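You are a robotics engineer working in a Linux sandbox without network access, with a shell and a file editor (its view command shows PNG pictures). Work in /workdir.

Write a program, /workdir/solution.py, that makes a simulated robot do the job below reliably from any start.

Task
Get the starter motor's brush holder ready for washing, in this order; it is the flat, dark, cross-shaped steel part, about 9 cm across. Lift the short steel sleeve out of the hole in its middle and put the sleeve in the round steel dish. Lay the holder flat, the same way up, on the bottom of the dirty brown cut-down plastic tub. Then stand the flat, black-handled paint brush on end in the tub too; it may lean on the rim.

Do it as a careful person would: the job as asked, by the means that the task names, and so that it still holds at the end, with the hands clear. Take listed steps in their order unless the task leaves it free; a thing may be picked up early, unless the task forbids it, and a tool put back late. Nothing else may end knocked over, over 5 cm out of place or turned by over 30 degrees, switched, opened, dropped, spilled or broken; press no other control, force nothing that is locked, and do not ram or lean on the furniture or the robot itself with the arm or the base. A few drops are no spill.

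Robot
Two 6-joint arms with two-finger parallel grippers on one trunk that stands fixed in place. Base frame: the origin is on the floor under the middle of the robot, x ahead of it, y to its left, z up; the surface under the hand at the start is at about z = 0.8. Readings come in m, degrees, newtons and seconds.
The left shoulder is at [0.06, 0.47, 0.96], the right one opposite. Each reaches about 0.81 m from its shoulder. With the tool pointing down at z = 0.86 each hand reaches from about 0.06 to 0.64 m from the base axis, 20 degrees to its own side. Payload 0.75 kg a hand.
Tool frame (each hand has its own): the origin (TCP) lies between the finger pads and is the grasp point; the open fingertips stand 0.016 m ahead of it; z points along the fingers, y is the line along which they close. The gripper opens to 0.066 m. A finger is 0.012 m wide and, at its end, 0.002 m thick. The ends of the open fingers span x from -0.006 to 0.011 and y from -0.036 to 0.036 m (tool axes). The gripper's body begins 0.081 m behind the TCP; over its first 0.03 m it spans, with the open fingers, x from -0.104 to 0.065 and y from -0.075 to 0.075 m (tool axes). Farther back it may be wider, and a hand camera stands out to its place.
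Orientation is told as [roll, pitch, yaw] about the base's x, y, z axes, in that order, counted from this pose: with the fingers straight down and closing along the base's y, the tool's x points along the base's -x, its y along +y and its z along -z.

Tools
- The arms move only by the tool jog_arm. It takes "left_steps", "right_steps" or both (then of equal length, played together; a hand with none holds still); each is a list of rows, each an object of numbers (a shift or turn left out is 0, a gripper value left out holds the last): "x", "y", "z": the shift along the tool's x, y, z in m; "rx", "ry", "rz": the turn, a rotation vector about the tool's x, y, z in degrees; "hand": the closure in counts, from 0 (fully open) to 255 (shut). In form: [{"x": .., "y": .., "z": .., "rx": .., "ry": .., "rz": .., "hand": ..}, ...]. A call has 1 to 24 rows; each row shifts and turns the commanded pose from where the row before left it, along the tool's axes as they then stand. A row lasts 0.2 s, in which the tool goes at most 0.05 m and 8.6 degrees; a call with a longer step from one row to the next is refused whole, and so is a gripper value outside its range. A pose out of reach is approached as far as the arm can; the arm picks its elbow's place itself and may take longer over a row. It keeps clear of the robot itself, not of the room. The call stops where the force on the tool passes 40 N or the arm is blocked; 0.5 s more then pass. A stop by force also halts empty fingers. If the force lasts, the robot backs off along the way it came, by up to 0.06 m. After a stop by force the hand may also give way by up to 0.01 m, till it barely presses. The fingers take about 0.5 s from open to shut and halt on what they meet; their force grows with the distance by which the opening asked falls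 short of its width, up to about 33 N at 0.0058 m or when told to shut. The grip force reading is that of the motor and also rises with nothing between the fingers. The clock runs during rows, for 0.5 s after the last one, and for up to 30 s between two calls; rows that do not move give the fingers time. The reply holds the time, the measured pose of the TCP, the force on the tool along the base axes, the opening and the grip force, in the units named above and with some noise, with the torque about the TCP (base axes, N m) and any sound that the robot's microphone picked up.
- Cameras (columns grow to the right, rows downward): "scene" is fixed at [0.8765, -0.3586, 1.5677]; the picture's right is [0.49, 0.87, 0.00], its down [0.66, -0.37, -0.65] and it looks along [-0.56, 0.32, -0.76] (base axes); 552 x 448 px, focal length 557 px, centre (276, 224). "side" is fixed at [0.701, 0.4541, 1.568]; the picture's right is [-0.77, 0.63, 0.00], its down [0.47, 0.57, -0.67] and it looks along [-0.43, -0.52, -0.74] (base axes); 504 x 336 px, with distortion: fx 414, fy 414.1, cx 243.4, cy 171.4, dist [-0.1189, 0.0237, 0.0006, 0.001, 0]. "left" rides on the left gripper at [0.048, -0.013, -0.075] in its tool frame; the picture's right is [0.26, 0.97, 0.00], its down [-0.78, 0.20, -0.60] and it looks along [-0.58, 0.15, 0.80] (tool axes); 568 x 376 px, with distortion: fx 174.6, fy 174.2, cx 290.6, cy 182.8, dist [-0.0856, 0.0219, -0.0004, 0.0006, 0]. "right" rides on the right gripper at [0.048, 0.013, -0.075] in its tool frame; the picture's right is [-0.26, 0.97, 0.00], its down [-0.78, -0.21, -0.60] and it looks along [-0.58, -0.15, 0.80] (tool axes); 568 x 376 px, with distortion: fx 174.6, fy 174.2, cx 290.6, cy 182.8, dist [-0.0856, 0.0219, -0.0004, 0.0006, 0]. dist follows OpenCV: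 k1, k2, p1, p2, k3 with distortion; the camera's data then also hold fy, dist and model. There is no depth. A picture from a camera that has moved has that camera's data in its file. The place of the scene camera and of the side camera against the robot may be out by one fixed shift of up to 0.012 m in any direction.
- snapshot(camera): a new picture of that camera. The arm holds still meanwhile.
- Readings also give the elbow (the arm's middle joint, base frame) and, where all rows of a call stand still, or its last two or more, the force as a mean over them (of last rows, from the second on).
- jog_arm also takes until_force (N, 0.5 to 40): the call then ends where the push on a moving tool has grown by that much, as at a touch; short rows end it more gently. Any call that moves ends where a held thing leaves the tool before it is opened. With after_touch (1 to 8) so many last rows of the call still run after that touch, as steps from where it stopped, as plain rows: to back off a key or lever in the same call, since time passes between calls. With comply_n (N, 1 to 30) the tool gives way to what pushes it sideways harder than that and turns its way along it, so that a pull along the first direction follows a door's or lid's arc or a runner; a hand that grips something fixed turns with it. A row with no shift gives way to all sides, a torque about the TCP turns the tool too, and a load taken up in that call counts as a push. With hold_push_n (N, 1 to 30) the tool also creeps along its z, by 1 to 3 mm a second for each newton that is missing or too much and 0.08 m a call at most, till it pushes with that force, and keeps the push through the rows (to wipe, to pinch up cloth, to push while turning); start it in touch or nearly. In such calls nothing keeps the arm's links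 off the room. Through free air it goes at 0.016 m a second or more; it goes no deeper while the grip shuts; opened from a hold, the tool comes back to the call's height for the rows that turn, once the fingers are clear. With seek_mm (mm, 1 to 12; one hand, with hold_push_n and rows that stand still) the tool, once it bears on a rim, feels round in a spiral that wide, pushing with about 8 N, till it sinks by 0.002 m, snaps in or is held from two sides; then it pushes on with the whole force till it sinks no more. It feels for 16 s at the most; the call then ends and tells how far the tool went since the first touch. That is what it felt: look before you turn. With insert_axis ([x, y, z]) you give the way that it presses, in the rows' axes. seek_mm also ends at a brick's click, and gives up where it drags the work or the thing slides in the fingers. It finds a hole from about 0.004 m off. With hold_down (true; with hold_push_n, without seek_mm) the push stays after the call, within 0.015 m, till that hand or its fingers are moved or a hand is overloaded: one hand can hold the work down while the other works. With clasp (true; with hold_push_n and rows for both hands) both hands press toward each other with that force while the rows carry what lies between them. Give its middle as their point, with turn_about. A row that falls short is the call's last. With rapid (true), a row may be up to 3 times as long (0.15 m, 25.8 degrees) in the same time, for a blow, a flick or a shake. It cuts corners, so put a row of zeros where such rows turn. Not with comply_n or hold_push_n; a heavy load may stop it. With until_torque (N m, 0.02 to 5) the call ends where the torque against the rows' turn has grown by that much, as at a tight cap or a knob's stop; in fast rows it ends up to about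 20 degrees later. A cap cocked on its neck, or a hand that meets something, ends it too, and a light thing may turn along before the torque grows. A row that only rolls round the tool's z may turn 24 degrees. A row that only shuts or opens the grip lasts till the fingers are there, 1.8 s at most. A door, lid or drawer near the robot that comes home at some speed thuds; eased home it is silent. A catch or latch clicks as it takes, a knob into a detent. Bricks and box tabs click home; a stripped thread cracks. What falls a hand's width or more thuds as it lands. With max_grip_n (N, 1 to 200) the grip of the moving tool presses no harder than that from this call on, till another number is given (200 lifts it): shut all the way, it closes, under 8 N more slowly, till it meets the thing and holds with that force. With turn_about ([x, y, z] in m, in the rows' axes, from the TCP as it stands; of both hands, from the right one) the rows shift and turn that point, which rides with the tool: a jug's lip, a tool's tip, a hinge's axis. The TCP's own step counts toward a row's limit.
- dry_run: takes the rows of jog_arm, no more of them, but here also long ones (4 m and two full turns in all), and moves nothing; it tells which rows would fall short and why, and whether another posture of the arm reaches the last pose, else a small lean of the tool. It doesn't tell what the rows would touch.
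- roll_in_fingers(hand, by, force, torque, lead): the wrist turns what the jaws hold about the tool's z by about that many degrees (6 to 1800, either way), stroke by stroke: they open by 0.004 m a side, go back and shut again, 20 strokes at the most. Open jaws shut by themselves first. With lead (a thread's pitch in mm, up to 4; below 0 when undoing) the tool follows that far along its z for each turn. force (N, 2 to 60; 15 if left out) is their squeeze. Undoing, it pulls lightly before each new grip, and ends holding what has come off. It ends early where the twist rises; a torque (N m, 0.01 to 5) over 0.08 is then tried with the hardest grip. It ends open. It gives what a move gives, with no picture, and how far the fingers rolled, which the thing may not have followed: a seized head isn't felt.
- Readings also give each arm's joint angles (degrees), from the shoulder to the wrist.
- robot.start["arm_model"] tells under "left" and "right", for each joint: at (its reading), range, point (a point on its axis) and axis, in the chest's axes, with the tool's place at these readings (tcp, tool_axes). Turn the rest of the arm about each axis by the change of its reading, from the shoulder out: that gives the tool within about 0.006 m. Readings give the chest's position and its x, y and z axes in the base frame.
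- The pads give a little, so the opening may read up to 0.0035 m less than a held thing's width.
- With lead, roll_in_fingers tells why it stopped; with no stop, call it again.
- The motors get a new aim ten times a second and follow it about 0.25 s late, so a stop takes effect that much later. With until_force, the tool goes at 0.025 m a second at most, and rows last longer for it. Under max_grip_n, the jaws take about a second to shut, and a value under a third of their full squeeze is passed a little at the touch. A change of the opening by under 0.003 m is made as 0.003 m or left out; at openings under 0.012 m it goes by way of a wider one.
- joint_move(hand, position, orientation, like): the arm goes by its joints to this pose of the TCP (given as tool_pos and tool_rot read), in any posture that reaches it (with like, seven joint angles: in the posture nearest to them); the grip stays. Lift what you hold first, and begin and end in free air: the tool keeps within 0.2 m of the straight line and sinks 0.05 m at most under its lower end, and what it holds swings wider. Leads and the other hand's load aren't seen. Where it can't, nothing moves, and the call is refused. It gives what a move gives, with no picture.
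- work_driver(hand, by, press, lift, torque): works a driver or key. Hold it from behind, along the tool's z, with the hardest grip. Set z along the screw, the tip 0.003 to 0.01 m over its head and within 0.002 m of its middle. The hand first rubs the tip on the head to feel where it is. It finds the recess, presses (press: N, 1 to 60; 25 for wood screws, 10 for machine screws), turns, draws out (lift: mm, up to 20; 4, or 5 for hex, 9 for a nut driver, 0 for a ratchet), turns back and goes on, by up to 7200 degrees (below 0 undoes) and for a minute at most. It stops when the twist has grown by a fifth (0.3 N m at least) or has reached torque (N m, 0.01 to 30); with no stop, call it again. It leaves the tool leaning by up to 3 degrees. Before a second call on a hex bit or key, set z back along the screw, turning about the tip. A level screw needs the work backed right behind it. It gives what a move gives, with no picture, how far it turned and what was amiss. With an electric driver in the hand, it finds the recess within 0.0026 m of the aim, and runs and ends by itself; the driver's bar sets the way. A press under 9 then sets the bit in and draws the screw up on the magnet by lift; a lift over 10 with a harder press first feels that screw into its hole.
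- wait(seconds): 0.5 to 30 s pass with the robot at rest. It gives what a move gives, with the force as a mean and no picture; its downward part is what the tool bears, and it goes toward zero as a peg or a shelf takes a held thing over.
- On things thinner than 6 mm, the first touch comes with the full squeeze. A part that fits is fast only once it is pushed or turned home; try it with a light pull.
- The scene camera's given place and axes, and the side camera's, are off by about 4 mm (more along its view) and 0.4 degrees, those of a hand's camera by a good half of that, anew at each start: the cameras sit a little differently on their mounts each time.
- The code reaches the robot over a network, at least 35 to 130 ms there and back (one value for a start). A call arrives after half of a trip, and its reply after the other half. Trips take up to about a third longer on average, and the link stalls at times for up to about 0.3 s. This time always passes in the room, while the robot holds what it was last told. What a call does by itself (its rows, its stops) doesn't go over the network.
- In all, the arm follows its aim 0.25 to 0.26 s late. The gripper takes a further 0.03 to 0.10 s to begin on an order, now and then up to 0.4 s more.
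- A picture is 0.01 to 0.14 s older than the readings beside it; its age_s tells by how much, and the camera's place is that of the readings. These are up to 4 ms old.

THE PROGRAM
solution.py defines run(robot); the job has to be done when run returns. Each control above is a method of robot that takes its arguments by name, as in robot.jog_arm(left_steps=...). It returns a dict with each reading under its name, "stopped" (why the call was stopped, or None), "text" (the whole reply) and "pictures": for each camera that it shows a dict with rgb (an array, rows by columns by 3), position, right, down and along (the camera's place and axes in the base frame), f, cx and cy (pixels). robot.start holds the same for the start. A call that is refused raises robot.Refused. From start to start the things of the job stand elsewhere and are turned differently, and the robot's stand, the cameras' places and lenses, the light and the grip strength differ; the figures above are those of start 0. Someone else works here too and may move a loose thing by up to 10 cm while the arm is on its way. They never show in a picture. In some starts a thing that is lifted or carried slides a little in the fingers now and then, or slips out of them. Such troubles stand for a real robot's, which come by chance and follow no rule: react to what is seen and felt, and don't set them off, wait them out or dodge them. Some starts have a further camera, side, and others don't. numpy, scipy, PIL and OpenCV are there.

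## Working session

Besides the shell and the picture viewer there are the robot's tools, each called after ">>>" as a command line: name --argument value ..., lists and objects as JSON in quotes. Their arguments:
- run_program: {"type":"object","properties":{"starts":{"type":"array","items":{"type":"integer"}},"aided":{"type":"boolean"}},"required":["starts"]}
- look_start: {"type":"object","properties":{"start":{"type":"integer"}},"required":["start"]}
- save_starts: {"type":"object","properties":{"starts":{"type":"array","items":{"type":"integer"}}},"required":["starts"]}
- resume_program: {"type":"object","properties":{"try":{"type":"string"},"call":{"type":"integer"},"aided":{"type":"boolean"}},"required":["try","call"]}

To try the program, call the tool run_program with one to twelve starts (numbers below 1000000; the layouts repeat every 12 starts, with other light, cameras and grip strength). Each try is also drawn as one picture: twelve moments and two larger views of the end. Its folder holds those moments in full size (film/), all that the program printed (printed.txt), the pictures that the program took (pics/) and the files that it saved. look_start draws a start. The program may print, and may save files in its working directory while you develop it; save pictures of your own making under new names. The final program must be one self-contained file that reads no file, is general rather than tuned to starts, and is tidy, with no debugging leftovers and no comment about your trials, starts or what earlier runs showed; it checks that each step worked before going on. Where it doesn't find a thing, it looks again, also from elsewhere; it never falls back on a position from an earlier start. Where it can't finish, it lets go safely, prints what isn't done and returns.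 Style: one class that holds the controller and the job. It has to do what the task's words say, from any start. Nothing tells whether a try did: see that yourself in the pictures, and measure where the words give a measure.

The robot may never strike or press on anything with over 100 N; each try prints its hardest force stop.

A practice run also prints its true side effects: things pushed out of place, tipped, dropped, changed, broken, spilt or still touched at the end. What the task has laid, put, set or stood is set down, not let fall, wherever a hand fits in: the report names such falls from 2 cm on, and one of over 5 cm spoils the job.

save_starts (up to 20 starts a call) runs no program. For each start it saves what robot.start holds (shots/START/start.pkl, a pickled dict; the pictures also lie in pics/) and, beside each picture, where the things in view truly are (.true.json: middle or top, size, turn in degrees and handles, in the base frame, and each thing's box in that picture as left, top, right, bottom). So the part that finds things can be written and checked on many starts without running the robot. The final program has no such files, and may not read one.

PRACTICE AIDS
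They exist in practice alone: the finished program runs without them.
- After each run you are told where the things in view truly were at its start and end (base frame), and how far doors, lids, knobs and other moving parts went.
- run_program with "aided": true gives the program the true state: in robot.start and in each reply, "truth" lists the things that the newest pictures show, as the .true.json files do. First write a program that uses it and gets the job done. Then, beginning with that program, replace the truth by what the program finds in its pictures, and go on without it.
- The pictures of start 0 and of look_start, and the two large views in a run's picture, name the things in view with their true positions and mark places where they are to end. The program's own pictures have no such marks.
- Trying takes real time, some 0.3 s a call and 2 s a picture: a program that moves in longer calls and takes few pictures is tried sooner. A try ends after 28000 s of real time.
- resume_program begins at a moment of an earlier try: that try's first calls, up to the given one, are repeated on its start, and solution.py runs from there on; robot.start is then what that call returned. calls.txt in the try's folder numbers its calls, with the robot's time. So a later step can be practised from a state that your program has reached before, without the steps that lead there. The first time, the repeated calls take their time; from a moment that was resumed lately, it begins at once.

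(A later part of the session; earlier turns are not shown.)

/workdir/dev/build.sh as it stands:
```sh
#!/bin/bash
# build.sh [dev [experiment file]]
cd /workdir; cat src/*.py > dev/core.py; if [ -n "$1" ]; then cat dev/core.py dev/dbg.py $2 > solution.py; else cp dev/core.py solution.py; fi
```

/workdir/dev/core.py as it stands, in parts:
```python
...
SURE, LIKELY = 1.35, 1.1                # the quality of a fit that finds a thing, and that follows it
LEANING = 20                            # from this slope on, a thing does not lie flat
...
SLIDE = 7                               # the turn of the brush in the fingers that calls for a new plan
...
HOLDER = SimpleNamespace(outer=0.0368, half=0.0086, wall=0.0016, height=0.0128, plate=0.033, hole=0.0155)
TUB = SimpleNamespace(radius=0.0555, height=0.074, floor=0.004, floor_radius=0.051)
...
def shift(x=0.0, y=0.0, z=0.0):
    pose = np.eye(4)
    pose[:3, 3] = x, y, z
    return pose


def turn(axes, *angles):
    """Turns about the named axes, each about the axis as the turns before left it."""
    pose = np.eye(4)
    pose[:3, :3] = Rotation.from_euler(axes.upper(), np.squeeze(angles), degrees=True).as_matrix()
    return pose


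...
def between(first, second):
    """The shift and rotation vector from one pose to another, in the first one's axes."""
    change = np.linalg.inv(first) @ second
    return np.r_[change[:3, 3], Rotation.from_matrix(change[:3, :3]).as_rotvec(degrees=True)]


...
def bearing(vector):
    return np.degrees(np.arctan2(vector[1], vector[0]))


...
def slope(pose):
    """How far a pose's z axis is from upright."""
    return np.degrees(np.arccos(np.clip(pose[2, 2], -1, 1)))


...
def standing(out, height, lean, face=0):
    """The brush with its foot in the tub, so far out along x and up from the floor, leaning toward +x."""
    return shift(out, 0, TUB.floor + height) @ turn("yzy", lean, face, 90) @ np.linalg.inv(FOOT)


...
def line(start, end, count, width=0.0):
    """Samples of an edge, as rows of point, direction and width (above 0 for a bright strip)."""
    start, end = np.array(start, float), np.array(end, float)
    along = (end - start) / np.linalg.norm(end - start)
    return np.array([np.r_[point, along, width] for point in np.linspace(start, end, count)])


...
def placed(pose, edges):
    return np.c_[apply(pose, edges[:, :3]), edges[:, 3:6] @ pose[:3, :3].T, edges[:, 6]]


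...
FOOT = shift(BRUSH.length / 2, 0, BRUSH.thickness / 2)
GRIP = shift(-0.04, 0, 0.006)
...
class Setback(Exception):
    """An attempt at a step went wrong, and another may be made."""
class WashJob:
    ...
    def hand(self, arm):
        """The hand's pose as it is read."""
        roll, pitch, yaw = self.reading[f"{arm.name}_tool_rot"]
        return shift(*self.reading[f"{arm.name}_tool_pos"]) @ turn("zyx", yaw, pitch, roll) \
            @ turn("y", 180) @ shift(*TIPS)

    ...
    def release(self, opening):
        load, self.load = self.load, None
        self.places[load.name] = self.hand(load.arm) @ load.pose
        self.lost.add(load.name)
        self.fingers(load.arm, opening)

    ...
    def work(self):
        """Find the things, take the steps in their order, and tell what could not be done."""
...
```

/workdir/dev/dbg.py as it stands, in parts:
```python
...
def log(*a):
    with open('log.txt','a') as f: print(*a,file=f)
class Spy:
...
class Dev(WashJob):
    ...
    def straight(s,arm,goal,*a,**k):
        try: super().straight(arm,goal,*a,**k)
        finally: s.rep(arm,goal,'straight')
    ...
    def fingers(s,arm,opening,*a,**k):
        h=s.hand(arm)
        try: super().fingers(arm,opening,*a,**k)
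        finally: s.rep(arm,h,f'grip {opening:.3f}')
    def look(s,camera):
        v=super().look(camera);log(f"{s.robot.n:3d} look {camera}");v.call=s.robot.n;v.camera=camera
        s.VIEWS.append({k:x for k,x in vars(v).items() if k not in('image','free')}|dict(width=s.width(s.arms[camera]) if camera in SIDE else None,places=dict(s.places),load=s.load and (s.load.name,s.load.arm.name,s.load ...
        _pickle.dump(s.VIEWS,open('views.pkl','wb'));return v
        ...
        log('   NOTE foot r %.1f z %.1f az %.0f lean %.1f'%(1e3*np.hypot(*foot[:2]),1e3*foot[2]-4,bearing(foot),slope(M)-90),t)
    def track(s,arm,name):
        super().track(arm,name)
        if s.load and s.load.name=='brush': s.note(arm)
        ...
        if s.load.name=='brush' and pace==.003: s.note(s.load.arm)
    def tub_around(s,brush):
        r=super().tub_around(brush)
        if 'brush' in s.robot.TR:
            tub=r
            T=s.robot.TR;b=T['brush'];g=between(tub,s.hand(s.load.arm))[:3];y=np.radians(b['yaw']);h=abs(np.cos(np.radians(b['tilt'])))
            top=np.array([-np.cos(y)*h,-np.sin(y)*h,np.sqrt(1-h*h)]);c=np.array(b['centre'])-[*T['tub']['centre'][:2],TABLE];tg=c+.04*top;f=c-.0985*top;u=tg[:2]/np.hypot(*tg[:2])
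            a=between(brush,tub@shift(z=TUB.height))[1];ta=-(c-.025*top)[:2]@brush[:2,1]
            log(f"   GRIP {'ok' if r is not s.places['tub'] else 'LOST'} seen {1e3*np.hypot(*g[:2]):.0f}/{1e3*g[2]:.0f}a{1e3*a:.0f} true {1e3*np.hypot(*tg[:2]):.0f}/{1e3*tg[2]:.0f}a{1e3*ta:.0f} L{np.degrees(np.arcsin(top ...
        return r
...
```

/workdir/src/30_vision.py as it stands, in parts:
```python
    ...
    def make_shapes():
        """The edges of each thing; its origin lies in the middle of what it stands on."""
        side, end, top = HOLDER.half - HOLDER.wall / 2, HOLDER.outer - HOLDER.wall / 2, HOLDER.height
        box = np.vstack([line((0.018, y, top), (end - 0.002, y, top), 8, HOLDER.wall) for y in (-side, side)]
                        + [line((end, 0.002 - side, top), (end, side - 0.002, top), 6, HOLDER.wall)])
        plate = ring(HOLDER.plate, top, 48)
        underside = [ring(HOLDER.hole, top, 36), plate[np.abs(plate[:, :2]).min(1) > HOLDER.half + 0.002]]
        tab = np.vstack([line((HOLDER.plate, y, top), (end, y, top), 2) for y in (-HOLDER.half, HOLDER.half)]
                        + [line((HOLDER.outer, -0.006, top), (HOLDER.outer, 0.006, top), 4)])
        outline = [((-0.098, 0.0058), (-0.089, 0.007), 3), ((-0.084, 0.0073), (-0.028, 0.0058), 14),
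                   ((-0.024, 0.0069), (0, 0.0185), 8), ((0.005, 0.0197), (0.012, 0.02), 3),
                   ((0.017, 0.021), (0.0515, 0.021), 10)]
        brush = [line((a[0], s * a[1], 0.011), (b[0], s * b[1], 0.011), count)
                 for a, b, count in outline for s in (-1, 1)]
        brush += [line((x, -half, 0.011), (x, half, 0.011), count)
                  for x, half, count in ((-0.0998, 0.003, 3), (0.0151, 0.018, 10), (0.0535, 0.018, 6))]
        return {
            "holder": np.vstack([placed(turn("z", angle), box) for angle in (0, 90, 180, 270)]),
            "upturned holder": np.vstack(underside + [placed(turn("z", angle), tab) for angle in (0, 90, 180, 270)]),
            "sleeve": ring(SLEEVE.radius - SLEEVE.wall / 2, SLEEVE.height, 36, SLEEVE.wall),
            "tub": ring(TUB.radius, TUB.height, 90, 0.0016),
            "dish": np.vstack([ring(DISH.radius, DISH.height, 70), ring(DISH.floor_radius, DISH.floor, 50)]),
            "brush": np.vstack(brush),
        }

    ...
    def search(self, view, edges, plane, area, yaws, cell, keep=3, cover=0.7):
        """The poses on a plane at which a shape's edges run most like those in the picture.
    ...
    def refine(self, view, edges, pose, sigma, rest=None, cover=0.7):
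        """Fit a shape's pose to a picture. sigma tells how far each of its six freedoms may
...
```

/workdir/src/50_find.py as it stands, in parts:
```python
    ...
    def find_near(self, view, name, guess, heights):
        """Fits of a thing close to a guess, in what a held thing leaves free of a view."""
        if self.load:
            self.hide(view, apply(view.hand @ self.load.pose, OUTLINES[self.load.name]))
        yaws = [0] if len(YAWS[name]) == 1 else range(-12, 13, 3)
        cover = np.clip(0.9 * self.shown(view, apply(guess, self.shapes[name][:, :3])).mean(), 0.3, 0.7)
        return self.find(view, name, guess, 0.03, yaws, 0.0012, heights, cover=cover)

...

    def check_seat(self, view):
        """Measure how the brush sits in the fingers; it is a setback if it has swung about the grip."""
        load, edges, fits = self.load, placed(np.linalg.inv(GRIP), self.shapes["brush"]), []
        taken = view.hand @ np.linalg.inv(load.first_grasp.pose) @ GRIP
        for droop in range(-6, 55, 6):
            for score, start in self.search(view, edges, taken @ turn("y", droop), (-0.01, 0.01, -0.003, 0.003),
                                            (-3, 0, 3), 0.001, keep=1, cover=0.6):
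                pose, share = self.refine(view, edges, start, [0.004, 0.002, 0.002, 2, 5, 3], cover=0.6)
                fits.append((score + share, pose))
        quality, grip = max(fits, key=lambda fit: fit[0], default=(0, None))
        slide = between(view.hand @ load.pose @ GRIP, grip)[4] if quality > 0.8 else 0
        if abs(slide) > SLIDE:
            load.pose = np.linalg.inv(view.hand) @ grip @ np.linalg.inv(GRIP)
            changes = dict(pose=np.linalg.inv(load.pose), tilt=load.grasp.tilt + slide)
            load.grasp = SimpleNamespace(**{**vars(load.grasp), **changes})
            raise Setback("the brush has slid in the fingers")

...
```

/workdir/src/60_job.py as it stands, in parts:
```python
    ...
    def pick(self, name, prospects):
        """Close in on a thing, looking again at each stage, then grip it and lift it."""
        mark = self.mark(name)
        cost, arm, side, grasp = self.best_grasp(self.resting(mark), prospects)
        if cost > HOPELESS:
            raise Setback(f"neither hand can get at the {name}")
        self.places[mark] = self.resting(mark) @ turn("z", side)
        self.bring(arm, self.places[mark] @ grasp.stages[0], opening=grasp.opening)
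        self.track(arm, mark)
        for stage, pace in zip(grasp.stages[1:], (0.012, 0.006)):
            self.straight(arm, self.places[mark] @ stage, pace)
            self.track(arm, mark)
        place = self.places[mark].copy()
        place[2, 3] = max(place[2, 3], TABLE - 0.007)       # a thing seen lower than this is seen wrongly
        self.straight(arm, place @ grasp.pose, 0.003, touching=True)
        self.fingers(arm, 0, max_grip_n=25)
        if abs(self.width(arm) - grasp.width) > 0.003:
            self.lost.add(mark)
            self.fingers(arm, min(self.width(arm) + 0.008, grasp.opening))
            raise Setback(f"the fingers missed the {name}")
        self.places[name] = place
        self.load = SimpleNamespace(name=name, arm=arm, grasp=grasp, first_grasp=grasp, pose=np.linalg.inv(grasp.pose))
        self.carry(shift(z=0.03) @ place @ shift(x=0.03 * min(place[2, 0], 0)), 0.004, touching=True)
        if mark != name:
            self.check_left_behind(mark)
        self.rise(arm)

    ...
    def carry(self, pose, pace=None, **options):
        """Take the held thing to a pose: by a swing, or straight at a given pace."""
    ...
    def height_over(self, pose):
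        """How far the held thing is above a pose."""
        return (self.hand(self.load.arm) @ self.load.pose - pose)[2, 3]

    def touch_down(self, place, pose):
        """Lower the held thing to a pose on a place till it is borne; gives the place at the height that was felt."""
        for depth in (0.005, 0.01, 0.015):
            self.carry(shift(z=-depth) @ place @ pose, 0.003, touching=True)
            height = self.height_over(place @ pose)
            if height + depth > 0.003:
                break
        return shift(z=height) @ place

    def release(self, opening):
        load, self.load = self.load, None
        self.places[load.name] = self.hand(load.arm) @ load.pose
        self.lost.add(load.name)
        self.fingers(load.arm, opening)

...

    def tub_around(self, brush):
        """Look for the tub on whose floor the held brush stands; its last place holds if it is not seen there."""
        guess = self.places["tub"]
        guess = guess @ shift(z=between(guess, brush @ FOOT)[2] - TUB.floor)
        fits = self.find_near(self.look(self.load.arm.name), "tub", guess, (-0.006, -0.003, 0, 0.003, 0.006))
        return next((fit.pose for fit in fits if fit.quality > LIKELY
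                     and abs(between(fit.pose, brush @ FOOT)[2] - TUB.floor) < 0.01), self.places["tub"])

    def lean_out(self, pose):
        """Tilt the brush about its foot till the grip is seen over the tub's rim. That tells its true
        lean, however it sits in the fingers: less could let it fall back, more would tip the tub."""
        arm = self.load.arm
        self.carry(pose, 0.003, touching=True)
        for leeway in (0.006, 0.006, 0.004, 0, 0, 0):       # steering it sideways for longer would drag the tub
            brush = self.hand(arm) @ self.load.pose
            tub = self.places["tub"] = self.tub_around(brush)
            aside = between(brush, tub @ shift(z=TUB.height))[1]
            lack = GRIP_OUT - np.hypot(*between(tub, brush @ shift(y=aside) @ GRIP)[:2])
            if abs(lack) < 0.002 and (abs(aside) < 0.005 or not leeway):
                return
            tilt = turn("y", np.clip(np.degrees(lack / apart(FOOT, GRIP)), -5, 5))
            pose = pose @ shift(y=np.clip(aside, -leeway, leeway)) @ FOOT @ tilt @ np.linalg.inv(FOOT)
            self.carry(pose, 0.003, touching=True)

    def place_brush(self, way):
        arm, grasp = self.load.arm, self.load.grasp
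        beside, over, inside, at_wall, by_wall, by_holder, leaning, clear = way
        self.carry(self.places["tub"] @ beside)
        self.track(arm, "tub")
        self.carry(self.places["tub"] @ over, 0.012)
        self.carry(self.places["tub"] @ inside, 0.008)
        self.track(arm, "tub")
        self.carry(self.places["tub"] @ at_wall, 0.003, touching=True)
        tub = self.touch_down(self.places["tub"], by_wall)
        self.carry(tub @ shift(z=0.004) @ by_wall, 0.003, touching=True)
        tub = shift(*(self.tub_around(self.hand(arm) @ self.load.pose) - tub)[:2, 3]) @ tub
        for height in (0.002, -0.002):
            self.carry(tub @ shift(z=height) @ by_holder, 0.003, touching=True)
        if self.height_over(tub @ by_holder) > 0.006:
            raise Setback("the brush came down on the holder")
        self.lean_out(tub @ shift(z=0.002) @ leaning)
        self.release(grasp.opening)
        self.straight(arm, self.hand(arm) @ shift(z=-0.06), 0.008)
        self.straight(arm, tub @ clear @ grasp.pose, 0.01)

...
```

```bash
cd /workdir && cp -r src /tmp/src_v051 && python - <<'EOF'
import re
def sub(f,a,b):
    s=open(f).read();assert s.count(a)==1,(f,a,s.count(a));open(f,'w').write(s.replace(a,b))
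f='src/30_vision.py'
sub(f,'''        brush = [line((a[0], s * a[1], 0.011), (b[0], s * b[1], 0.011), count)
                 for a, b, count in outline for s in (-1, 1)]
        brush += [line((x, -half, 0.011), (x, half, 0.011), count)
                  for x, half, count in ((-0.0998, 0.003, 3), (0.0151, 0.018, 10), (0.0535, 0.018, 6))]
''','''        flanks = [line((a[0], s * a[1], 0.011), (b[0], s * b[1], 0.011), count)
                  for a, b, count in outline for s in (-1, 1)]
        ends = [line((x, -half, 0.011), (x, half, 0.011), count)
                for x, half, count in ((-0.0998, 0.003, 3), (0.0151, 0.018, 10), (0.0535, 0.018, 6))]
        # From close by, the bead round the brush's ferrule shows as a bright strip.
        close_ends = [line((-0.0984, -0.003, 0.011), (-0.0984, 0.003, 0.011), 6),
                      line((0.0157, -0.016, 0.013), (0.0157, 0.016, 0.013), 8, 0.002)]
''')
sub(f,'''            "brush": np.vstack(brush),
''','''            "brush": np.vstack(flanks + ends),
            "held brush": placed(np.linalg.inv(GRIP), np.vstack(flanks + close_ends)),
''')
sub(f,'''"""The edges of each thing; its origin lies in the middle of what it stands on."""''','''"""The edges of each thing; its origin lies in the middle of what it stands on, or in its grip."""''')
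f='src/50_find.py'
s=open(f).read();a=s.index('    def check_seat');b=s.index('    def track')
open(f,'w').write(s[:a]+'''    def measure_seat(self, view):
        """Measure how the brush sits in the fingers: it may have slid lengthwise or swung about the grip."""
        load, edges, fits = self.load, self.shapes["held brush"], []
        for droop in range(-6, 55, 6):
            rest = view.hand @ np.linalg.inv(load.first_grasp.pose) @ GRIP @ turn("y", droop) @ shift(z=-0.002)
            for score, start in self.search(view, edges, rest, (-0.01, 0.01, -0.002, 0.002), [0], 0.001, 1, 0.6):
                pose, share = self.refine(view, edges, start, [0.006, 0.001, 0.0012, 1, 5, 1], rest, 0.6)
                fits.append((score + share, pose))
        quality, grip = max(fits, key=lambda fit: fit[0], default=(0, None))
        if quality > 0.9:
            load.pose = np.linalg.inv(view.hand) @ grip @ np.linalg.inv(GRIP)

    def check_seat(self, view):
        """It is a setback if the brush has swung so far in the fingers that its way has to be planned anew."""
        self.measure_seat(view)
        load = self.load
        slide = between(np.linalg.inv(load.grasp.pose), load.pose)[4]
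        if abs(slide) > SLIDE:
            changes = dict(pose=np.linalg.inv(load.pose), tilt=load.grasp.tilt + slide)
            load.grasp = SimpleNamespace(**{**vars(load.grasp), **changes})
            raise Setback("the brush has slid in the fingers")

'''+s[b:])
f='src/60_job.py'
sub(f,'''        self.straight(arm, place @ grasp.pose, 0.003, touching=True)
        self.fingers(arm, 0, max_grip_n=25)
''','''        deeper = 0.006 * (slope(place) > LEANING)           # there is room under a thing that leans
        self.straight(arm, place @ shift(z=-deeper) @ grasp.pose, 0.003, touching=True)
        self.fingers(arm, 0, max_grip_n=25)
''')
s=open(f).read();a=s.index('    def touch_down');b=s.index('    def release')
s=s[:a]+'''    def touch_down(self, pose):
        """Lower the held thing to a pose till it is borne; gives that pose at the height that was felt."""
        for depth in (0.005, 0.01, 0.015):
            self.carry(shift(z=-depth) @ pose, 0.003, touching=True)
            height = self.height_over(pose)
            if height + depth > 0.003:
                break
        return shift(z=height) @ pose

'''+s[b:]
a=s.index('    def tub_around');b=s.index('    def lean_out')
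s=s[:a]+'''    def tub_around(self, view, depth=0.006):
        """Look for the tub in which the held brush stands, down to a depth under its foot.
        The tub's last place holds if it is not seen there."""
        guess, foot = self.places["tub"], view.hand @ self.load.pose @ FOOT
        guess = guess @ shift(z=between(guess, foot)[2] - TUB.floor)
        for fit in self.find_near(view, "tub", guess, np.arange(-depth, 0.007, 0.003)):
            if fit.quality > LIKELY and -0.01 < between(fit.pose, foot)[2] - TUB.floor < depth + 0.004:
                self.places["tub"] = fit.pose
                break
        return self.places["tub"]

    def set_foot(self, above, below):
        """Lower the brush between the tub's wall and the holder, and farther out if it is seen to have
        come down on the holder. Gives the tub's place at the height that was felt."""
        for out in (0, 0.008, 0.016):
            self.carry(self.places["tub"] @ above @ shift(z=out), 0.003, touching=True)
            borne = self.touch_down(self.places["tub"] @ below @ shift(z=out))
            self.carry(shift(z=0.004) @ borne, 0.003, touching=True)
            lift, view = self.height_over(borne), self.look(self.load.arm.name)
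            self.measure_seat(view)
            tub = self.tub_around(view, 0.021)
            height = between(tub, view.hand @ self.load.pose @ FOOT)[2] - TUB.floor - lift
            if height < 0.55 * HOLDER.height:
                return tub @ shift(z=height)
        raise Setback("the brush came down on the holder")

'''+s[b:]
open(f,'w').write(s)
sub(f,'''            brush = self.hand(arm) @ self.load.pose
            tub = self.places["tub"] = self.tub_around(brush)
''','''            brush, tub = self.hand(arm) @ self.load.pose, self.tub_around(self.look(arm.name))
''')
sub(f,'''        self.carry(self.places["tub"] @ at_wall, 0.003, touching=True)
        tub = self.touch_down(self.places["tub"], by_wall)
        self.carry(tub @ shift(z=0.004) @ by_wall, 0.003, touching=True)
        tub = shift(*(self.tub_around(self.hand(arm) @ self.load.pose) - tub)[:2, 3]) @ tub
''','''        tub = self.set_foot(at_wall, by_wall)
''')
sub(f,'''            raise Setback("the brush came down on the holder")
        self.lean_out''','''            raise Setback("the brush rode up on the holder")
        self.lean_out''')
f='dev/dbg.py'
sub(f,'''    def tub_around(s,brush):
        r=super().tub_around(brush)
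''','''    def set_foot(s,*a):
        r=super().set_foot(*a);log('   FOOT felt over seen %.1f'%(1e3*between(s.places['tub'],r)[2]));return r
    def measure_seat(s,view):
        p=s.load.pose;super().measure_seat(view);log('   MEASURED' if p is not s.load.pose else '   UNSEEN',between(np.linalg.inv(s.load.first_grasp.pose)@GRIP,s.load.pose@GRIP)*[1e3,1e3,1e3,1,1,1])
    def tub_around(s,view,*a):
        before=s.places['tub'];r=super().tub_around(view,*a);brush=view.hand@s.load.pose
''')
sub(f,"r is not s.places['tub']","r is not before")
EOF
cat dev/e15.py; cat dev/t_drag.py; cat dev/gr.sh; dev/build.sh dev && python -c "import solution"
```

```text
class Droop(Dev):
    done=False
    def pick(s,name,P):
        super().pick(name,P);L=s.load
        if name=='brush' and L.grasp.roll and L.grasp.tilt>20 and not s.done:
            s.done=True;x=s.places['tub'][1,3];h=0.075 if x>-0.07 else 0.09
            s.carry(shift(z=h)@s.places['brush'],0.01)
            s.fingers(L.arm,0.0125,max_grip_n=2);s.robot.wait(seconds=1.5);s.fingers(L.arm,0,max_grip_n=25);log('DROOPED');s.rise(L.arm)
def run(robot):
    s=Droop(Spy(robot));s.work();s.look('scene')
import glob,re,sys,numpy as np
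for d in sorted(glob.glob('/workdir/runs/0[2-9]*_start*')):
    r=d.split('/')[-1][:3]
    if r<sys.argv[1]: continue
    try: L=open(d+'/log.txt').read().split('\n')
    except: continue
    s=int(d.split('start')[1]);tub=None;marks={};A=[];Q=[];az=None
    for l in L:
        m=re.search(r'TRUE tub \[(\S+), (\S+),',l)
        if m: tub=np.array([float(m[1]),float(m[2])])*1e3;marks.setdefault('start',tub)
        if l.startswith('ATTEMPT brush'): marks.setdefault('brush',tub)
        if 'GRIP' in l: marks.setdefault('lean',tub);A.append(re.search(r'a(-?\d+) true',l)[1])
        m=re.search(r'straight .* q \[(.*?)\]',l)
        if m: q=[float(x) for x in m[1].split()]
        if 'NOTE' in l and 'lean' not in marks: Q.append(q);az=int(re.search(r'az (-?\d+)',l)[1]) if len(Q)==3 else az
        m=re.search(r'TRUE brush.*tilt (\d+)',l)
        if m: t=int(m[1])
    if 'lean' in marks and len(Q)>2:
        n=lambda a,b:round(float(np.hypot(*(a-b))))
        print(r,s,f'[{s%12}]','holder',n(marks['brush'],marks['start']),'across',n(marks['lean'],marks['brush']),'lean',n(tub,marks['lean']),'total',n(tub,marks['start']),'az',az,'q3 %d>%d q4 %d'%(Q[1][3],Q[-1][3],Q[-1][4]),'aside',','.join(A),'end',abs(t-90))
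#!/bin/bash
for d in /workdir/runs/$1_*; do echo "$(basename $d | sed 's/.*start//'): $(grep -E -B2 "GRIP" $d/log.txt | grep -E "GRIP|find tub" | sed -E 's/ *find tub r0.03 ([0-9.]*).*/q\1/; s/ *find tub r0.14.*/W/; s/ *GRIP (ok )?seen//; s/true/T/' | tr '\n' ' ' | sed 's/ q/ | q/g') => $(grep 'TRUE brush' $d/log.txt | tail -1 | sed -E 's/.*tilt ([0-9]*) z \[([0-9.]*).*/\1 \2/')"; done
```

>>> run_program --starts '[172,179,180,174,176,178]' --aided true

```text
start 172: the program ran to its end; ended at 159 s after 83 calls; force stops 0; side effects: none; picture: runs/056_start172/film.png
truly, at the start (base frame, m): keeper sleeve middle [0.41, 0.0, 0.809], turned -90.0 degrees; dish top [0.383, 0.245, 0.814], turned 50.0 degrees; brush holder middle [0.41, 0.0, 0.806], turned -90.0 degrees; wash tub top [0.55, 0.02, 0.804], turned -90.0 degrees; paint brush middle [0.496, -0.145, 0.806], turned -24.0 degrees; cut-down tub middle [0.55, 0.02, 0.837], turned -90.0 degrees; steel parts dish middle [0.383, 0.245, 0.821], turned 50.0 degrees
truly, at the end (base frame, m): keeper sleeve middle [0.382, 0.242, 0.823], turned -57.0 degrees; dish top [0.383, 0.245, 0.814], turned 50.0 degrees; brush holder middle [0.567, 0.015, 0.81], turned -115.0 degrees; wash tub top [0.553, 0.017, 0.804], turned -88.0 degrees; paint brush middle [0.51, -0.008, 0.901], turned 31.0 degrees; cut-down tub middle [0.553, 0.017, 0.837], turned -88.0 degrees; steel parts dish middle [0.383, 0.245, 0.821], turned 50.0 degrees
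truly, parts that move: centre plate turns from 0 (shut) to 360 (open) degrees: 0 at the start, 0 to 0 on the way, 0 at the end; shift fork turns from 0 (shut) to 22 (open) degrees: -0 at the start, -0 to -0 on the way, -0 at the end; drive pinion slides from 0 (shut) to 15 (open) mm: -0 at the start, -0 to -0 on the way, -0 at the end; tester switch turns from -18 (shut) to 18 (open) degrees: -17.9 at the start, -17.9 to -17.9 on the way, -17.9 at the end; spring coil slides from 0 (shut) to 5 (open) mm: 0 at the start, 0 to 0 on the way, 0 at the end

start 179: the program ran to its end; ended at 161 s after 83 calls; force stops 0; side effects: none; picture: runs/056_start179/film.png
truly, at the start (base frame, m): keeper sleeve middle [0.41, 0.0, 0.809], turned -90.0 degrees; dish top [0.345, 0.269, 0.814], turned 178.0 degrees; brush holder middle [0.41, 0.0, 0.806], turned -90.0 degrees; paint brush middle [0.386, -0.168, 0.806], turned -56.0 degrees; cut-down tub middle [0.55, 0.02, 0.837], turned -90.0 degrees; steel parts dish middle [0.345, 0.269, 0.821], turned 178.0 degrees
truly, at the end (base frame, m): keeper sleeve middle [0.346, 0.267, 0.823], turned -82.0 degrees; dish top [0.345, 0.269, 0.814], turned 178.0 degrees; brush holder middle [0.567, 0.013, 0.81], turned -124.0 degrees; wash tub top [0.554, 0.016, 0.804], turned -85.0 degrees; paint brush middle [0.504, 0.002, 0.9], turned 19.0 degrees; cut-down tub middle [0.554, 0.016, 0.837], turned -85.0 degrees; steel parts dish middle [0.345, 0.269, 0.821], turned 178.0 degrees
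truly, parts that move: centre plate turns from 0 (shut) to 360 (open) degrees: 0 at the start, 0 to 0 on the way, 0 at the end; shift fork turns from 0 (shut) to 22 (open) degrees: -0 at the start, -0 to -0 on the way, -0 at the end; drive pinion slides from 0 (shut) to 15 (open) mm: -0 at the start, -0 to -0 on the way, -0 at the end; tester switch turns from -18 (shut) to 18 (open) degrees: -17.9 at the start, -17.9 to -17.9 on the way, -17.9 at the end; spring coil slides from 0 (shut) to 5 (open) mm: 0 at the start, 0 to 0 on the way, 0 at the end

start 180: the program ran to its end; ended at 163 s after 83 calls; force stops 0; side effects: none; picture: runs/056_start180/film.png
truly, at the start (base frame, m): keeper sleeve middle [0.41, -0.05, 0.809], turned -90.0 degrees; dish top [0.421, 0.183, 0.814], turned -64.0 degrees; brush holder middle [0.41, -0.05, 0.806], turned -90.0 degrees; wash tub top [0.55, -0.03, 0.804], turned -90.0 degrees; paint brush middle [0.438, -0.294, 0.806], turned -6.0 degrees; cut-down tub middle [0.55, -0.03, 0.837], turned -90.0 degrees; steel parts dish middle [0.421, 0.183, 0.821], turned -64.0 degrees; scrap of emery cloth middle [0.662, -0.215, 0.806], its own corners [[0.646, -0.172, 0.805], [0.642, -0.257, 0.807], [0.679, -0.258, 0.806], [0.682, -0.174, 0.807]], 94% lying open; carbon brush middle [0.678, -0.308, 0.811], turned -80.0 degrees; carbon brush middle [0.69, -0.272, 0.811], turned 10.0 degrees; starter armature middle [0.741, -0.11, 0.834], turned -131.0 degrees; solenoid plunger middle [0.722, -0.205, 0.813], turned -80.0 degrees
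truly, at the end (base frame, m): keeper sleeve middle [0.422, 0.181, 0.823], turned -59.0 degrees; dish top [0.421, 0.183, 0.814], turned -64.0 degrees; brush holder middle [0.561, -0.019, 0.81], turned -66.0 degrees; wash tub top [0.551, -0.027, 0.804], turned -89.0 degrees; paint brush middle [0.533, -0.075, 0.9], turned 68.0 degrees; cut-down tub middle [0.551, -0.027, 0.837], turned -89.0 degrees; steel parts dish middle [0.421, 0.183, 0.821], turned -64.0 degrees
truly, parts that move: centre plate turns from 0 (shut) to 360 (open) degrees: 0 at the start, 0 to 0 on the way, 0 at the end; shift fork turns from 0 (shut) to 22 (open) degrees: -0 at the start, -0 to -0 on the way, -0 at the end; drive pinion slides from 0 (shut) to 15 (open) mm: -0 at the start, -0 to -0 on the way, -0 at the end; tester switch turns from -18 (shut) to 18 (open) degrees: -17.9 at the start, -17.9 to -17.9 on the way, -17.9 at the end; spring coil slides from 0 (shut) to 5 (open) mm: 0 at the start, 0 to 0 on the way, 0 at the end

start 174: the program ran to its end; ended at 199 s after 99 calls; force stops 0; side effects: none; picture: runs/056_start174/film.png
truly, at the start (base frame, m): keeper sleeve middle [0.36, -0.05, 0.809], turned -90.0 degrees; dish top [0.34, 0.155, 0.814], turned 54.0 degrees; brush holder middle [0.36, -0.05, 0.806], turned -90.0 degrees; paint brush middle [0.361, -0.272, 0.806], turned 32.0 degrees; cut-down tub middle [0.5, -0.03, 0.837], turned -90.0 degrees; steel parts dish middle [0.34, 0.155, 0.821], turned 54.0 degrees; scrap of emery cloth middle [0.612, -0.215, 0.806], its own corners [[0.596, -0.172, 0.805], [0.592, -0.257, 0.807], [0.629, -0.258, 0.806], [0.632, -0.174, 0.807]], 94% lying open; starter armature middle [0.691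, -0.11, 0.834], turned -131.0 degrees; carbon brush middle [0.64, -0.272, 0.811], turned 10.0 degrees; carbon brush middle [0.628, -0.308, 0.811], turned -80.0 degrees; solenoid plunger middle [0.672, -0.205, 0.813], turned -80.0 degrees; taped carton middle [0.655, 0.013, 0.818], turned -89.0 degrees; shift fork middle [0.717, -0.088, 0.868], turned to -0.0 degrees (shut 0.0, open 22.0)
truly, at the end (base frame, m): keeper sleeve middle [0.338, 0.153, 0.823], turned -80.0 degrees; dish top [0.34, 0.155, 0.814], turned 54.0 degrees; brush holder middle [0.512, -0.016, 0.81], turned -62.0 degrees; paint brush middle [0.493, -0.074, 0.901], turned 79.0 degrees; cut-down tub middle [0.503, -0.025, 0.837], turned -89.0 degrees; steel parts dish middle [0.34, 0.155, 0.821], turned 54.0 degrees; tester switch middle [0.618, 0.482, 0.824], turned to -17.9 degrees (shut -18.0, open 18.0); carbon brush middle [0.628, -0.308, 0.811], turned -80.0 degrees; scrap of emery cloth middle [0.612, -0.215, 0.806], its own corners [[0.596, -0.172, 0.805], [0.592, -0.257, 0.807], [0.629, -0.258, 0.806], [0.632, -0.174, 0.807]], 94% lying open; carbon brush middle [0.64, -0.272, 0.811], turned 10.0 degrees
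truly, parts that move: shift fork turns from 0 (shut) to 22 (open) degrees: -0 at the start, -0 to -0 on the way, -0 at the end; centre plate turns from 0 (shut) to 360 (open) degrees: 0 at the start, 0 to 0 on the way, 0 at the end; drive pinion slides from 0 (shut) to 15 (open) mm: -0 at the start, -0 to -0 on the way, -0 at the end; spring coil slides from 0 (shut) to 5 (open) mm: 0 at the start, 0 to 0 on the way, 0 at the end; tester switch turns from -18 (shut) to 18 (open) degrees: -17.9 at the start, -17.9 to -17.9 on the way, -17.9 at the end
Setback: the brush has to be taken in another grasp.

start 176: the program ran to its end; ended at 208 s after 103 calls; force stops 0; side effects: none; picture: runs/056_start176/film.png
truly, at the start (base frame, m): keeper sleeve middle [0.46, 0.0, 0.809], turned -90.0 degrees; dish top [0.525, 0.21, 0.814], turned -122.0 degrees; brush holder middle [0.46, 0.0, 0.806], turned -90.0 degrees; wash tub top [0.584, -0.056, 0.804], turned -9.0 degrees; paint brush middle [0.469, -0.268, 0.806], turned -174.0 degrees; cut-down tub middle [0.584, -0.056, 0.837], turned -9.0 degrees; steel parts dish middle [0.525, 0.21, 0.821], turned -122.0 degrees
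truly, at the end (base frame, m): keeper sleeve middle [0.525, 0.209, 0.823], turned -56.0 degrees; dish top [0.525, 0.21, 0.814], turned -122.0 degrees; brush holder middle [0.603, -0.044, 0.81], turned -132.0 degrees; wash tub top [0.593, -0.051, 0.804], turned -3.0 degrees; paint brush middle [0.547, -0.056, 0.902], turned 11.0 degrees; cut-down tub middle [0.593, -0.051, 0.837], turned -3.0 degrees; steel parts dish middle [0.525, 0.21, 0.821], turned -122.0 degrees
truly, parts that move: centre plate turns from 0 (shut) to 360 (open) degrees: 0 at the start, 0 to 0 on the way, 0 at the end; shift fork turns from 0 (shut) to 22 (open) degrees: -0 at the start, -0 to -0 on the way, -0 at the end; drive pinion slides from 0 (shut) to 15 (open) mm: -0 at the start, -0 to -0 on the way, -0 at the end; tester switch turns from -18 (shut) to 18 (open) degrees: -17.9 at the start, -17.9 to -17.9 on the way, -17.9 at the end; spring coil slides from 0 (shut) to 5 (open) mm: 0 at the start, 0 to 0 on the way, 0 at the end
Setback: the holder has been moved.
Setback: the brush has to be taken in another grasp.

start 178: the program ran to its end; ended at 207 s after 103 calls; force stops 0; side effects: none; picture: runs/056_start178/film.png
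truly, at the start (base frame, m): keeper sleeve middle [0.41, -0.05, 0.809], turned -90.0 degrees; dish top [0.448, 0.187, 0.814], turned 129.0 degrees; brush holder middle [0.41, -0.05, 0.806], turned -90.0 degrees; wash tub top [0.518, -0.106, 0.804], turned 1.0 degrees; paint brush middle [0.418, -0.274, 0.806], turned 32.0 degrees; cut-down tub middle [0.518, -0.106, 0.837], turned 1.0 degrees; steel parts dish middle [0.448, 0.187, 0.821], turned 129.0 degrees; scrap of emery cloth middle [0.662, -0.215, 0.806], its own corners [[0.646, -0.172, 0.805], [0.642, -0.257, 0.807], [0.679, -0.258, 0.806], [0.682, -0.174, 0.807]], 94% lying open; carbon brush middle [0.678, -0.308, 0.811], turned -80.0 degrees; carbon brush middle [0.69, -0.272, 0.811], turned 10.0 degrees; starter armature middle [0.741, -0.11, 0.834], turned -131.0 degrees; solenoid plunger middle [0.722, -0.205, 0.813], turned -80.0 degrees
truly, at the end (base frame, m): keeper sleeve middle [0.445, 0.187, 0.823], turned -60.0 degrees; dish top [0.448, 0.187, 0.814], turned 129.0 degrees; brush holder middle [0.525, -0.083, 0.81], turned -67.0 degrees; wash tub top [0.518, -0.094, 0.804], turned 4.0 degrees; paint brush middle [0.501, -0.142, 0.9], turned 74.0 degrees; cut-down tub middle [0.518, -0.094, 0.837], turned 4.0 degrees; steel parts dish middle [0.448, 0.187, 0.821], turned 129.0 degrees
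truly, parts that move: centre plate turns from 0 (shut) to 360 (open) degrees: 0 at the start, 0 to 0 on the way, 0 at the end; shift fork turns from 0 (shut) to 22 (open) degrees: -0 at the start, -0 to -0 on the way, -0 at the end; drive pinion slides from 0 (shut) to 15 (open) mm: -0 at the start, -0 to -0 on the way, -0 at the end; tester switch turns from -18 (shut) to 18 (open) degrees: -17.9 at the start, -17.9 to -17.9 on the way, -17.9 at the end; spring coil slides from 0 (shut) to 5 (open) mm: 0 at the start, 0 to 0 on the way, 0 at the end
Setback: the brush has been moved.
Setback: the brush has to be taken in another grasp.
```

```bash
cd /workdir && python dev/t_drag.py 056; dev/gr.sh 056; for d in runs/056*; do echo $d; grep -E "MEASURED|UNSEEN|FOOT" $d/log.txt; done
```

```text
056 172 [4] holder 0 across 5 lean 6 total 4 az -149 q3 -23>-42 q4 25 aside 1,1,-1,-1 end 14
056 174 [6] holder 2 across 6 lean 10 total 6 az -102 q3 48>59 q4 45 aside 1,-1,-1 end 15
056 176 [8] holder 0 across 4 lean 14 total 10 az -169 q3 -36>-53 q4 38 aside 1,1,3 end 10
056 178 [10] holder 5 across 7 lean 14 total 12 az -109 q3 54>66 q4 43 aside 7,6,4 end 17
056 179 [11] holder 0 across 6 lean 9 total 6 az -160 q3 -37>-58 q4 34 aside -0,4,1,0 end 18
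056 180 [0] holder 0 across 6 lean 9 total 3 az -112 q3 34>59 q4 33 aside -1,1,0,0 end 16
172: q1.87  29/144a1 T 33/145a1 L-4 f42 z3 t0 | q1.80  29/141a1 T 32/143a1 L3 f25 z0 t0 | q1.70  41/142a-1 T 45/142a-2 L8 f25 z0 t0 | q1.57  46/141a-1 T 50/141a-2 L10 f26 z0 t0  => 104 0.804
174: q1.82  29/142a1 T 32/144a3 L-4 f42 z1 t0 | q1.83  31/142a-1 T 35/143a-1 L4 f26 z0 t0 | q1.83  44/142a-1 T 48/142a0 L9 f26 z0 t0  => 105 0.804
176: q1.82  29/138a1 T 35/147a1 L-3 f42 z4 t0 | q1.73  35/135a1 T 41/143a0 L5 f29 z0 t0 | q1.75  45/134a3 T 53/141a2 L10 f29 z0 t0  => 100 0.804
178: q1.91  28/143a7 T 30/146a4 L-3 f37 z2 t0 | q1.88  35/140a6 T 36/143a4 L5 f24 z0 t0 | q1.90  46/139a4 T 47/141a0 L10 f23 z0 t0  => 107 0.803
179: q1.82  29/136a-0 T 33/143a-1 L-4 f42 z0 t0 | q1.70  30/138a4 T 34/145a2 L5 f22 z2 t0 | q1.61  40/137a1 T 46/142a2 L10 f22 z1 t0 | q1.50  44/136a0 T 51/142a1 L12 f22 z1 t0  => 108 0.804
180: q1.86  31/138a-1 T 38/143a1 L-2 f42 z0 t0 | q1.88  31/139a1 T 37/143a2 L5 f25 z0 t0 | q1.86  42/138a0 T 47/142a1 L9 f26 z0 t0 | q1.86  45/137a0 T 52/141a0 L11 f25 z0 t0  => 106 0.804
runs/056_start172
   MEASURED [-1.9 -0.3 -1.8  1.2 -1.9 -0.2]
   MEASURED [-2.2 -0.4 -1.8  0.9 -2.7 -0.5]
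   MEASURED [-2.3 -0.3 -1.9  0.7 -3.2 -0.2]
   FOOT felt over seen 0.3
runs/056_start174
   MEASURED [-3.5 -0.3  0.1  0.  -1.  -0.7]
   MEASURED [-0.5 -0.1 -0.4 -0.3 -1.3 -0.2]
   MEASURED [-0.5 -0.2 -0.3 -0.3 -1.5 -0.3]
   FOOT felt over seen -0.5
runs/056_start176
   MEASURED [-6.2 -0.6 -1.2  0.1 -1.3  0.5]
   MEASURED [-7.5 -0.3 -1.3  0.2 -3.8  0.4]
   MEASURED [-7.1 -0.3 -1.5 -0.  -3.3  0.5]
   FOOT felt over seen 0.1
runs/056_start178
   MEASURED [-2.3 -0.3 -1.9  0.5 -1.3 -0.1]
   MEASURED [-1.7  0.1 -1.8  0.5 -0.1 -0.1]
   MEASURED [-1.8  0.  -1.7  0.3 -0.7 -0. ]
   FOOT felt over seen -0.3
runs/056_start179
   MEASURED [-6.  -0.4 -1.5  0.9 -3.1 -0.2]
   MEASURED [-7.1 -0.2 -2.1  0.1 -5.3 -0.1]
   MEASURED [-7.3 -0.1 -2.1  0.2 -6.4  0.2]
   FOOT felt over seen 1.7
runs/056_start180
   MEASURED [-1.9  0.3 -0.4 -0.7  3.   0.6]
   MEASURED [-4.  -0.1 -1.3 -0.4 -1.1 -0.4]
   MEASURED [-3.9 -0.1 -1.4 -0.5 -1.3 -0.5]
   FOOT felt over seen -1.1
```

```bash
cd /workdir && cat > dev/e16.py <<'EOF'
class Wrong(Dev):
    """believes in the air that the brush sits 11 degrees flatter than it does"""
    def check_seat(s,view):
        s.measure_seat(view);s.load.pose=s.load.pose@GRIP@turn('y',-11)@np.linalg.inv(GRIP)
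def run(robot):
    s=Wrong(Spy(robot));s.work();s.look('scene')
EOF
cat > dev/e17.py <<'EOF'
class Fall(Dev):
    """stands the brush on the holder the first time, so that it falls over"""
    done=False
    def set_foot(s,above,below):
        if s.done: return super().set_foot(above,below)
        s.done=True;T=s.places['tub'];az=bearing(below[:2,2]);arm=s.load.arm;g=s.load.grasp
        lean=28 if s.places['tub'][1,3]>-.045 else 33
        s.carry(T@turn('z',az)@standing(0,.03,5),.004);s.carry(T@turn('z',az)@standing(-.002,.016,10),.003,touching=True)
        s.carry(T@turn('z',az)@standing(-.012,.015,lean),.003,touching=True)
        s.release(g.opening);s.straight(arm,s.hand(arm)@shift(z=-.06),.008);log('LET FALL')
        raise Setback('test')
def run(robot):
    s=Fall(Spy(robot));s.work();s.look('scene')
EOF
dev/build.sh dev dev/e16.py
```

```text
(no output)
```

>>> run_program --starts '[172,173,175]' --aided true

```text
start 172: the program ran to its end; ended at 160 s after 85 calls; force stops 0; side effects: none; picture: runs/057_start172/film.png
truly, at the start (base frame, m): keeper sleeve middle [0.41, 0.0, 0.809], turned -90.0 degrees; dish top [0.383, 0.245, 0.814], turned 50.0 degrees; brush holder middle [0.41, 0.0, 0.806], turned -90.0 degrees; wash tub top [0.55, 0.02, 0.804], turned -90.0 degrees; paint brush middle [0.496, -0.145, 0.806], turned -24.0 degrees; cut-down tub middle [0.55, 0.02, 0.837], turned -90.0 degrees; steel parts dish middle [0.383, 0.245, 0.821], turned 50.0 degrees
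truly, at the end (base frame, m): keeper sleeve middle [0.385, 0.24, 0.823], turned -58.0 degrees; dish top [0.383, 0.245, 0.814], turned 50.0 degrees; brush holder middle [0.557, 0.026, 0.81], turned -118.0 degrees; wash tub top [0.543, 0.025, 0.804], turned -87.0 degrees; paint brush middle [0.501, -0.001, 0.901], turned 31.0 degrees; cut-down tub middle [0.543, 0.025, 0.837], turned -87.0 degrees; steel parts dish middle [0.383, 0.245, 0.821], turned 50.0 degrees
truly, parts that move: centre plate turns from 0 (shut) to 360 (open) degrees: 0 at the start, 0 to 0 on the way, 0 at the end; shift fork turns from 0 (shut) to 22 (open) degrees: -0 at the start, -0 to -0 on the way, -0 at the end; drive pinion slides from 0 (shut) to 15 (open) mm: -0 at the start, -0 to -0 on the way, -0 at the end; tester switch turns from -18 (shut) to 18 (open) degrees: -17.9 at the start, -17.9 to -17.9 on the way, -17.9 at the end; spring coil slides from 0 (shut) to 5 (open) mm: 0 at the start, 0 to 0 on the way, 0 at the end

start 173: the program ran to its end; ended at 170 s after 86 calls; force stops 0; side effects: none; picture: runs/057_start173/film.png
truly, at the start (base frame, m): keeper sleeve middle [0.36, -0.1, 0.809], turned -90.0 degrees; dish top [0.352, 0.123, 0.814], turned -78.0 degrees; brush holder middle [0.36, -0.1, 0.806], turned -90.0 degrees; wash tub top [0.5, -0.08, 0.804], turned -90.0 degrees; paint brush middle [0.441, -0.352, 0.806], turned 62.0 degrees; cut-down tub middle [0.5, -0.08, 0.837], turned -90.0 degrees; steel parts dish middle [0.352, 0.123, 0.821], turned -78.0 degrees; scrap of emery cloth middle [0.612, -0.265, 0.806], its own corners [[0.596, -0.222, 0.805], [0.592, -0.307, 0.807], [0.629, -0.308, 0.806], [0.632, -0.224, 0.807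]], 94% lying open; taped carton middle [0.655, -0.037, 0.818], turned -89.0 degrees
truly, at the end (base frame, m): keeper sleeve middle [0.354, 0.121, 0.823], turned -79.0 degrees; dish top [0.352, 0.123, 0.814], turned -78.0 degrees; brush holder middle [0.511, -0.073, 0.81], turned -60.0 degrees; wash tub top [0.498, -0.077, 0.804], turned -84.0 degrees; paint brush middle [0.449, -0.066, 0.901], turned -8.0 degrees; cut-down tub middle [0.498, -0.077, 0.837], turned -84.0 degrees; steel parts dish middle [0.352, 0.123, 0.821], turned -78.0 degrees; tester switch middle [0.618, 0.432, 0.824], turned to -17.9 degrees (shut -18.0, open 18.0); carbon brush middle [0.628, -0.358, 0.811], turned -80.0 degrees; scrap of emery cloth middle [0.612, -0.265, 0.806], its own corners [[0.596, -0.222, 0.805], [0.592, -0.307, 0.807], [0.629, -0.308, 0.806], [0.632, -0.224, 0.807]], 94% lying open; carbon brush middle [0.64, -0.322, 0.811], turned 10.0 degrees
truly, parts that move: centre plate turns from 0 (shut) to 360 (open) degrees: 0 at the start, 0 to 0 on the way, 0 at the end; shift fork turns from 0 (shut) to 22 (open) degrees: -0 at the start, -0 to -0 on the way, -0 at the end; drive pinion slides from 0 (shut) to 15 (open) mm: -0 at the start, -0 to -0 on the way, -0 at the end; tester switch turns from -18 (shut) to 18 (open) degrees: -17.9 at the start, -17.9 to -17.9 on the way, -17.9 at the end; spring coil slides from 0 (shut) to 5 (open) mm: 0 at the start, 0 to 0 on the way, 0 at the end

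start 175: the program ran to its end; ended at 182 s after 98 calls; force stops 0; side effects: none; picture: runs/057_start175/film.png
truly, at the start (base frame, m): keeper sleeve middle [0.36, -0.1, 0.809], turned -90.0 degrees; dish top [0.393, 0.114, 0.814], turned 24.0 degrees; brush holder middle [0.36, -0.1, 0.806], turned -90.0 degrees; wash tub top [0.5, -0.08, 0.804], turned -90.0 degrees; paint brush middle [0.372, -0.276, 0.806], turned -81.0 degrees; cut-down tub middle [0.5, -0.08, 0.837], turned -90.0 degrees; steel parts dish middle [0.393, 0.114, 0.821], turned 24.0 degrees; scrap of emery cloth middle [0.612, -0.265, 0.806], its own corners [[0.596, -0.222, 0.805], [0.592, -0.307, 0.807], [0.629, -0.308, 0.806], [0.632, -0.224, 0.807]], 94% lying open
truly, at the end (base frame, m): keeper sleeve middle [0.397, 0.121, 0.823], turned -29.0 degrees; dish top [0.393, 0.114, 0.814], turned 24.0 degrees; brush holder middle [0.509, -0.067, 0.81], turned -66.0 degrees; wash tub top [0.502, -0.079, 0.804], turned -77.0 degrees; paint brush middle [0.488, -0.128, 0.9], turned 75.0 degrees; cut-down tub middle [0.502, -0.079, 0.837], turned -77.0 degrees; steel parts dish middle [0.393, 0.114, 0.821], turned 24.0 degrees; carbon brush middle [0.628, -0.358, 0.811], turned -80.0 degrees; scrap of emery cloth middle [0.612, -0.265, 0.806], its own corners [[0.596, -0.222, 0.805], [0.592, -0.307, 0.807], [0.629, -0.308, 0.806], [0.632, -0.224, 0.807]], 94% lying open; carbon brush middle [0.64, -0.322, 0.811], turned 10.0 degrees
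truly, parts that move: centre plate turns from 0 (shut) to 360 (open) degrees: 0 at the start, 0 to 0 on the way, 0 at the end; shift fork turns from 0 (shut) to 22 (open) degrees: -0 at the start, -0 to -0 on the way, -0 at the end; drive pinion slides from 0 (shut) to 15 (open) mm: -0 at the start, -0 to -0 on the way, -0 at the end; tester switch turns from -18 (shut) to 18 (open) degrees: -17.9 at the start, -17.9 to -17.9 on the way, -17.9 at the end; spring coil slides from 0 (shut) to 5 (open) mm: 0 at the start, 0 to 0 on the way, 0 at the end
Setback: the fingers missed the sleeve.
```

```bash
cd /workdir && python dev/t_drag.py 057; dev/gr.sh 057; for d in runs/057*; do echo $d; grep -E "MEASURED|UNSEEN|FOOT" $d/log.txt; done; dev/build.sh dev dev/e17.py
```

```text
057 172 [4] holder 0 across 0 lean 9 total 9 az -151 q3 -50>-90 q4 20 aside -2,-2,-4,-3 end 13
057 173 [5] holder 0 across 0 lean 4 total 4 az 167 q3 -59>-63 q4 65 aside 2,-1,0,0 end 15
057 175 [7] holder 4 across 0 lean 4 total 1 az -109 q3 74>79 q4 38 aside 1,-2,-1,2 end 17
172: q1.72  37/148a-2 T 41/150a-0 L8 f21 z8 t0 | q1.85  27/141a-2 T 31/144a-2 L-5 f42 z1 t0 | q1.82  35/140a-4 T 37/143a-4 L4 f28 z0 t0 | q1.76  46/140a-3 T 49/142a-2 L9 f27 z0 t0  => 103 0.804
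173: q1.61  36/155a2 T 39/159a4 L5 f27 z16 t0 | q1.82  28/143a-1 T 33/147a1 L-4 f43 z4 t0 | q1.69  35/142a0 T 38/146a1 L5 f26 z3 t0 | q1.58  46/142a0 T 50/146a2 L10 f26 z5 t0  => 105 0.803
175: q1.78  31/147a1 T 33/150a-2 L3 f27 z7 t0 | q1.85  27/142a-2 T 31/145a-3 L-5 f43 z2 t0 | q1.76  33/140a-1 T 34/143a-3 L4 f24 z0 t0 | q1.87  44/140a2 T 45/143a-2 L9 f24 z0 t0  => 107 0.804
runs/057_start172
   MEASURED [-2.8 -0.3 -1.9  1.1 -1.2 -0.2]
   MEASURED [-3.3 -0.2 -2.1  0.2 -2.5 -0.2]
   MEASURED [-2.9 -0.1 -2.1  0.1 -1.9  0.1]
   MEASURED [-3.1 -0.4 -1.9  0.5 -2.1 -0.1]
   FOOT felt over seen -0.3
runs/057_start173
   MEASURED [-2.4 -0.4 -2.1  0.3  1.4 -0.1]
   MEASURED [-2.6 -0.3 -2.5  0.6  1.6 -0. ]
   MEASURED [-2.7 -0.3 -3.1  0.8 -0.2  0.4]
   MEASURED [-2.7 -0.2 -2.6  0.5  0.1  0.5]
   FOOT felt over seen -1.0
runs/057_start175
   MEASURED [-3.3 -0.4 -1.8 -0.8 -0.2 -0.9]
   MEASURED [-2.7  0.  -1.7 -0.6  1.5 -0.8]
   MEASURED [-2.8  0.  -1.5 -0.2 -0.8 -0.6]
   MEASURED [-2.6 -0.2 -1.2 -0.4 -1.5 -0.4]
   FOOT felt over seen -0.6
```

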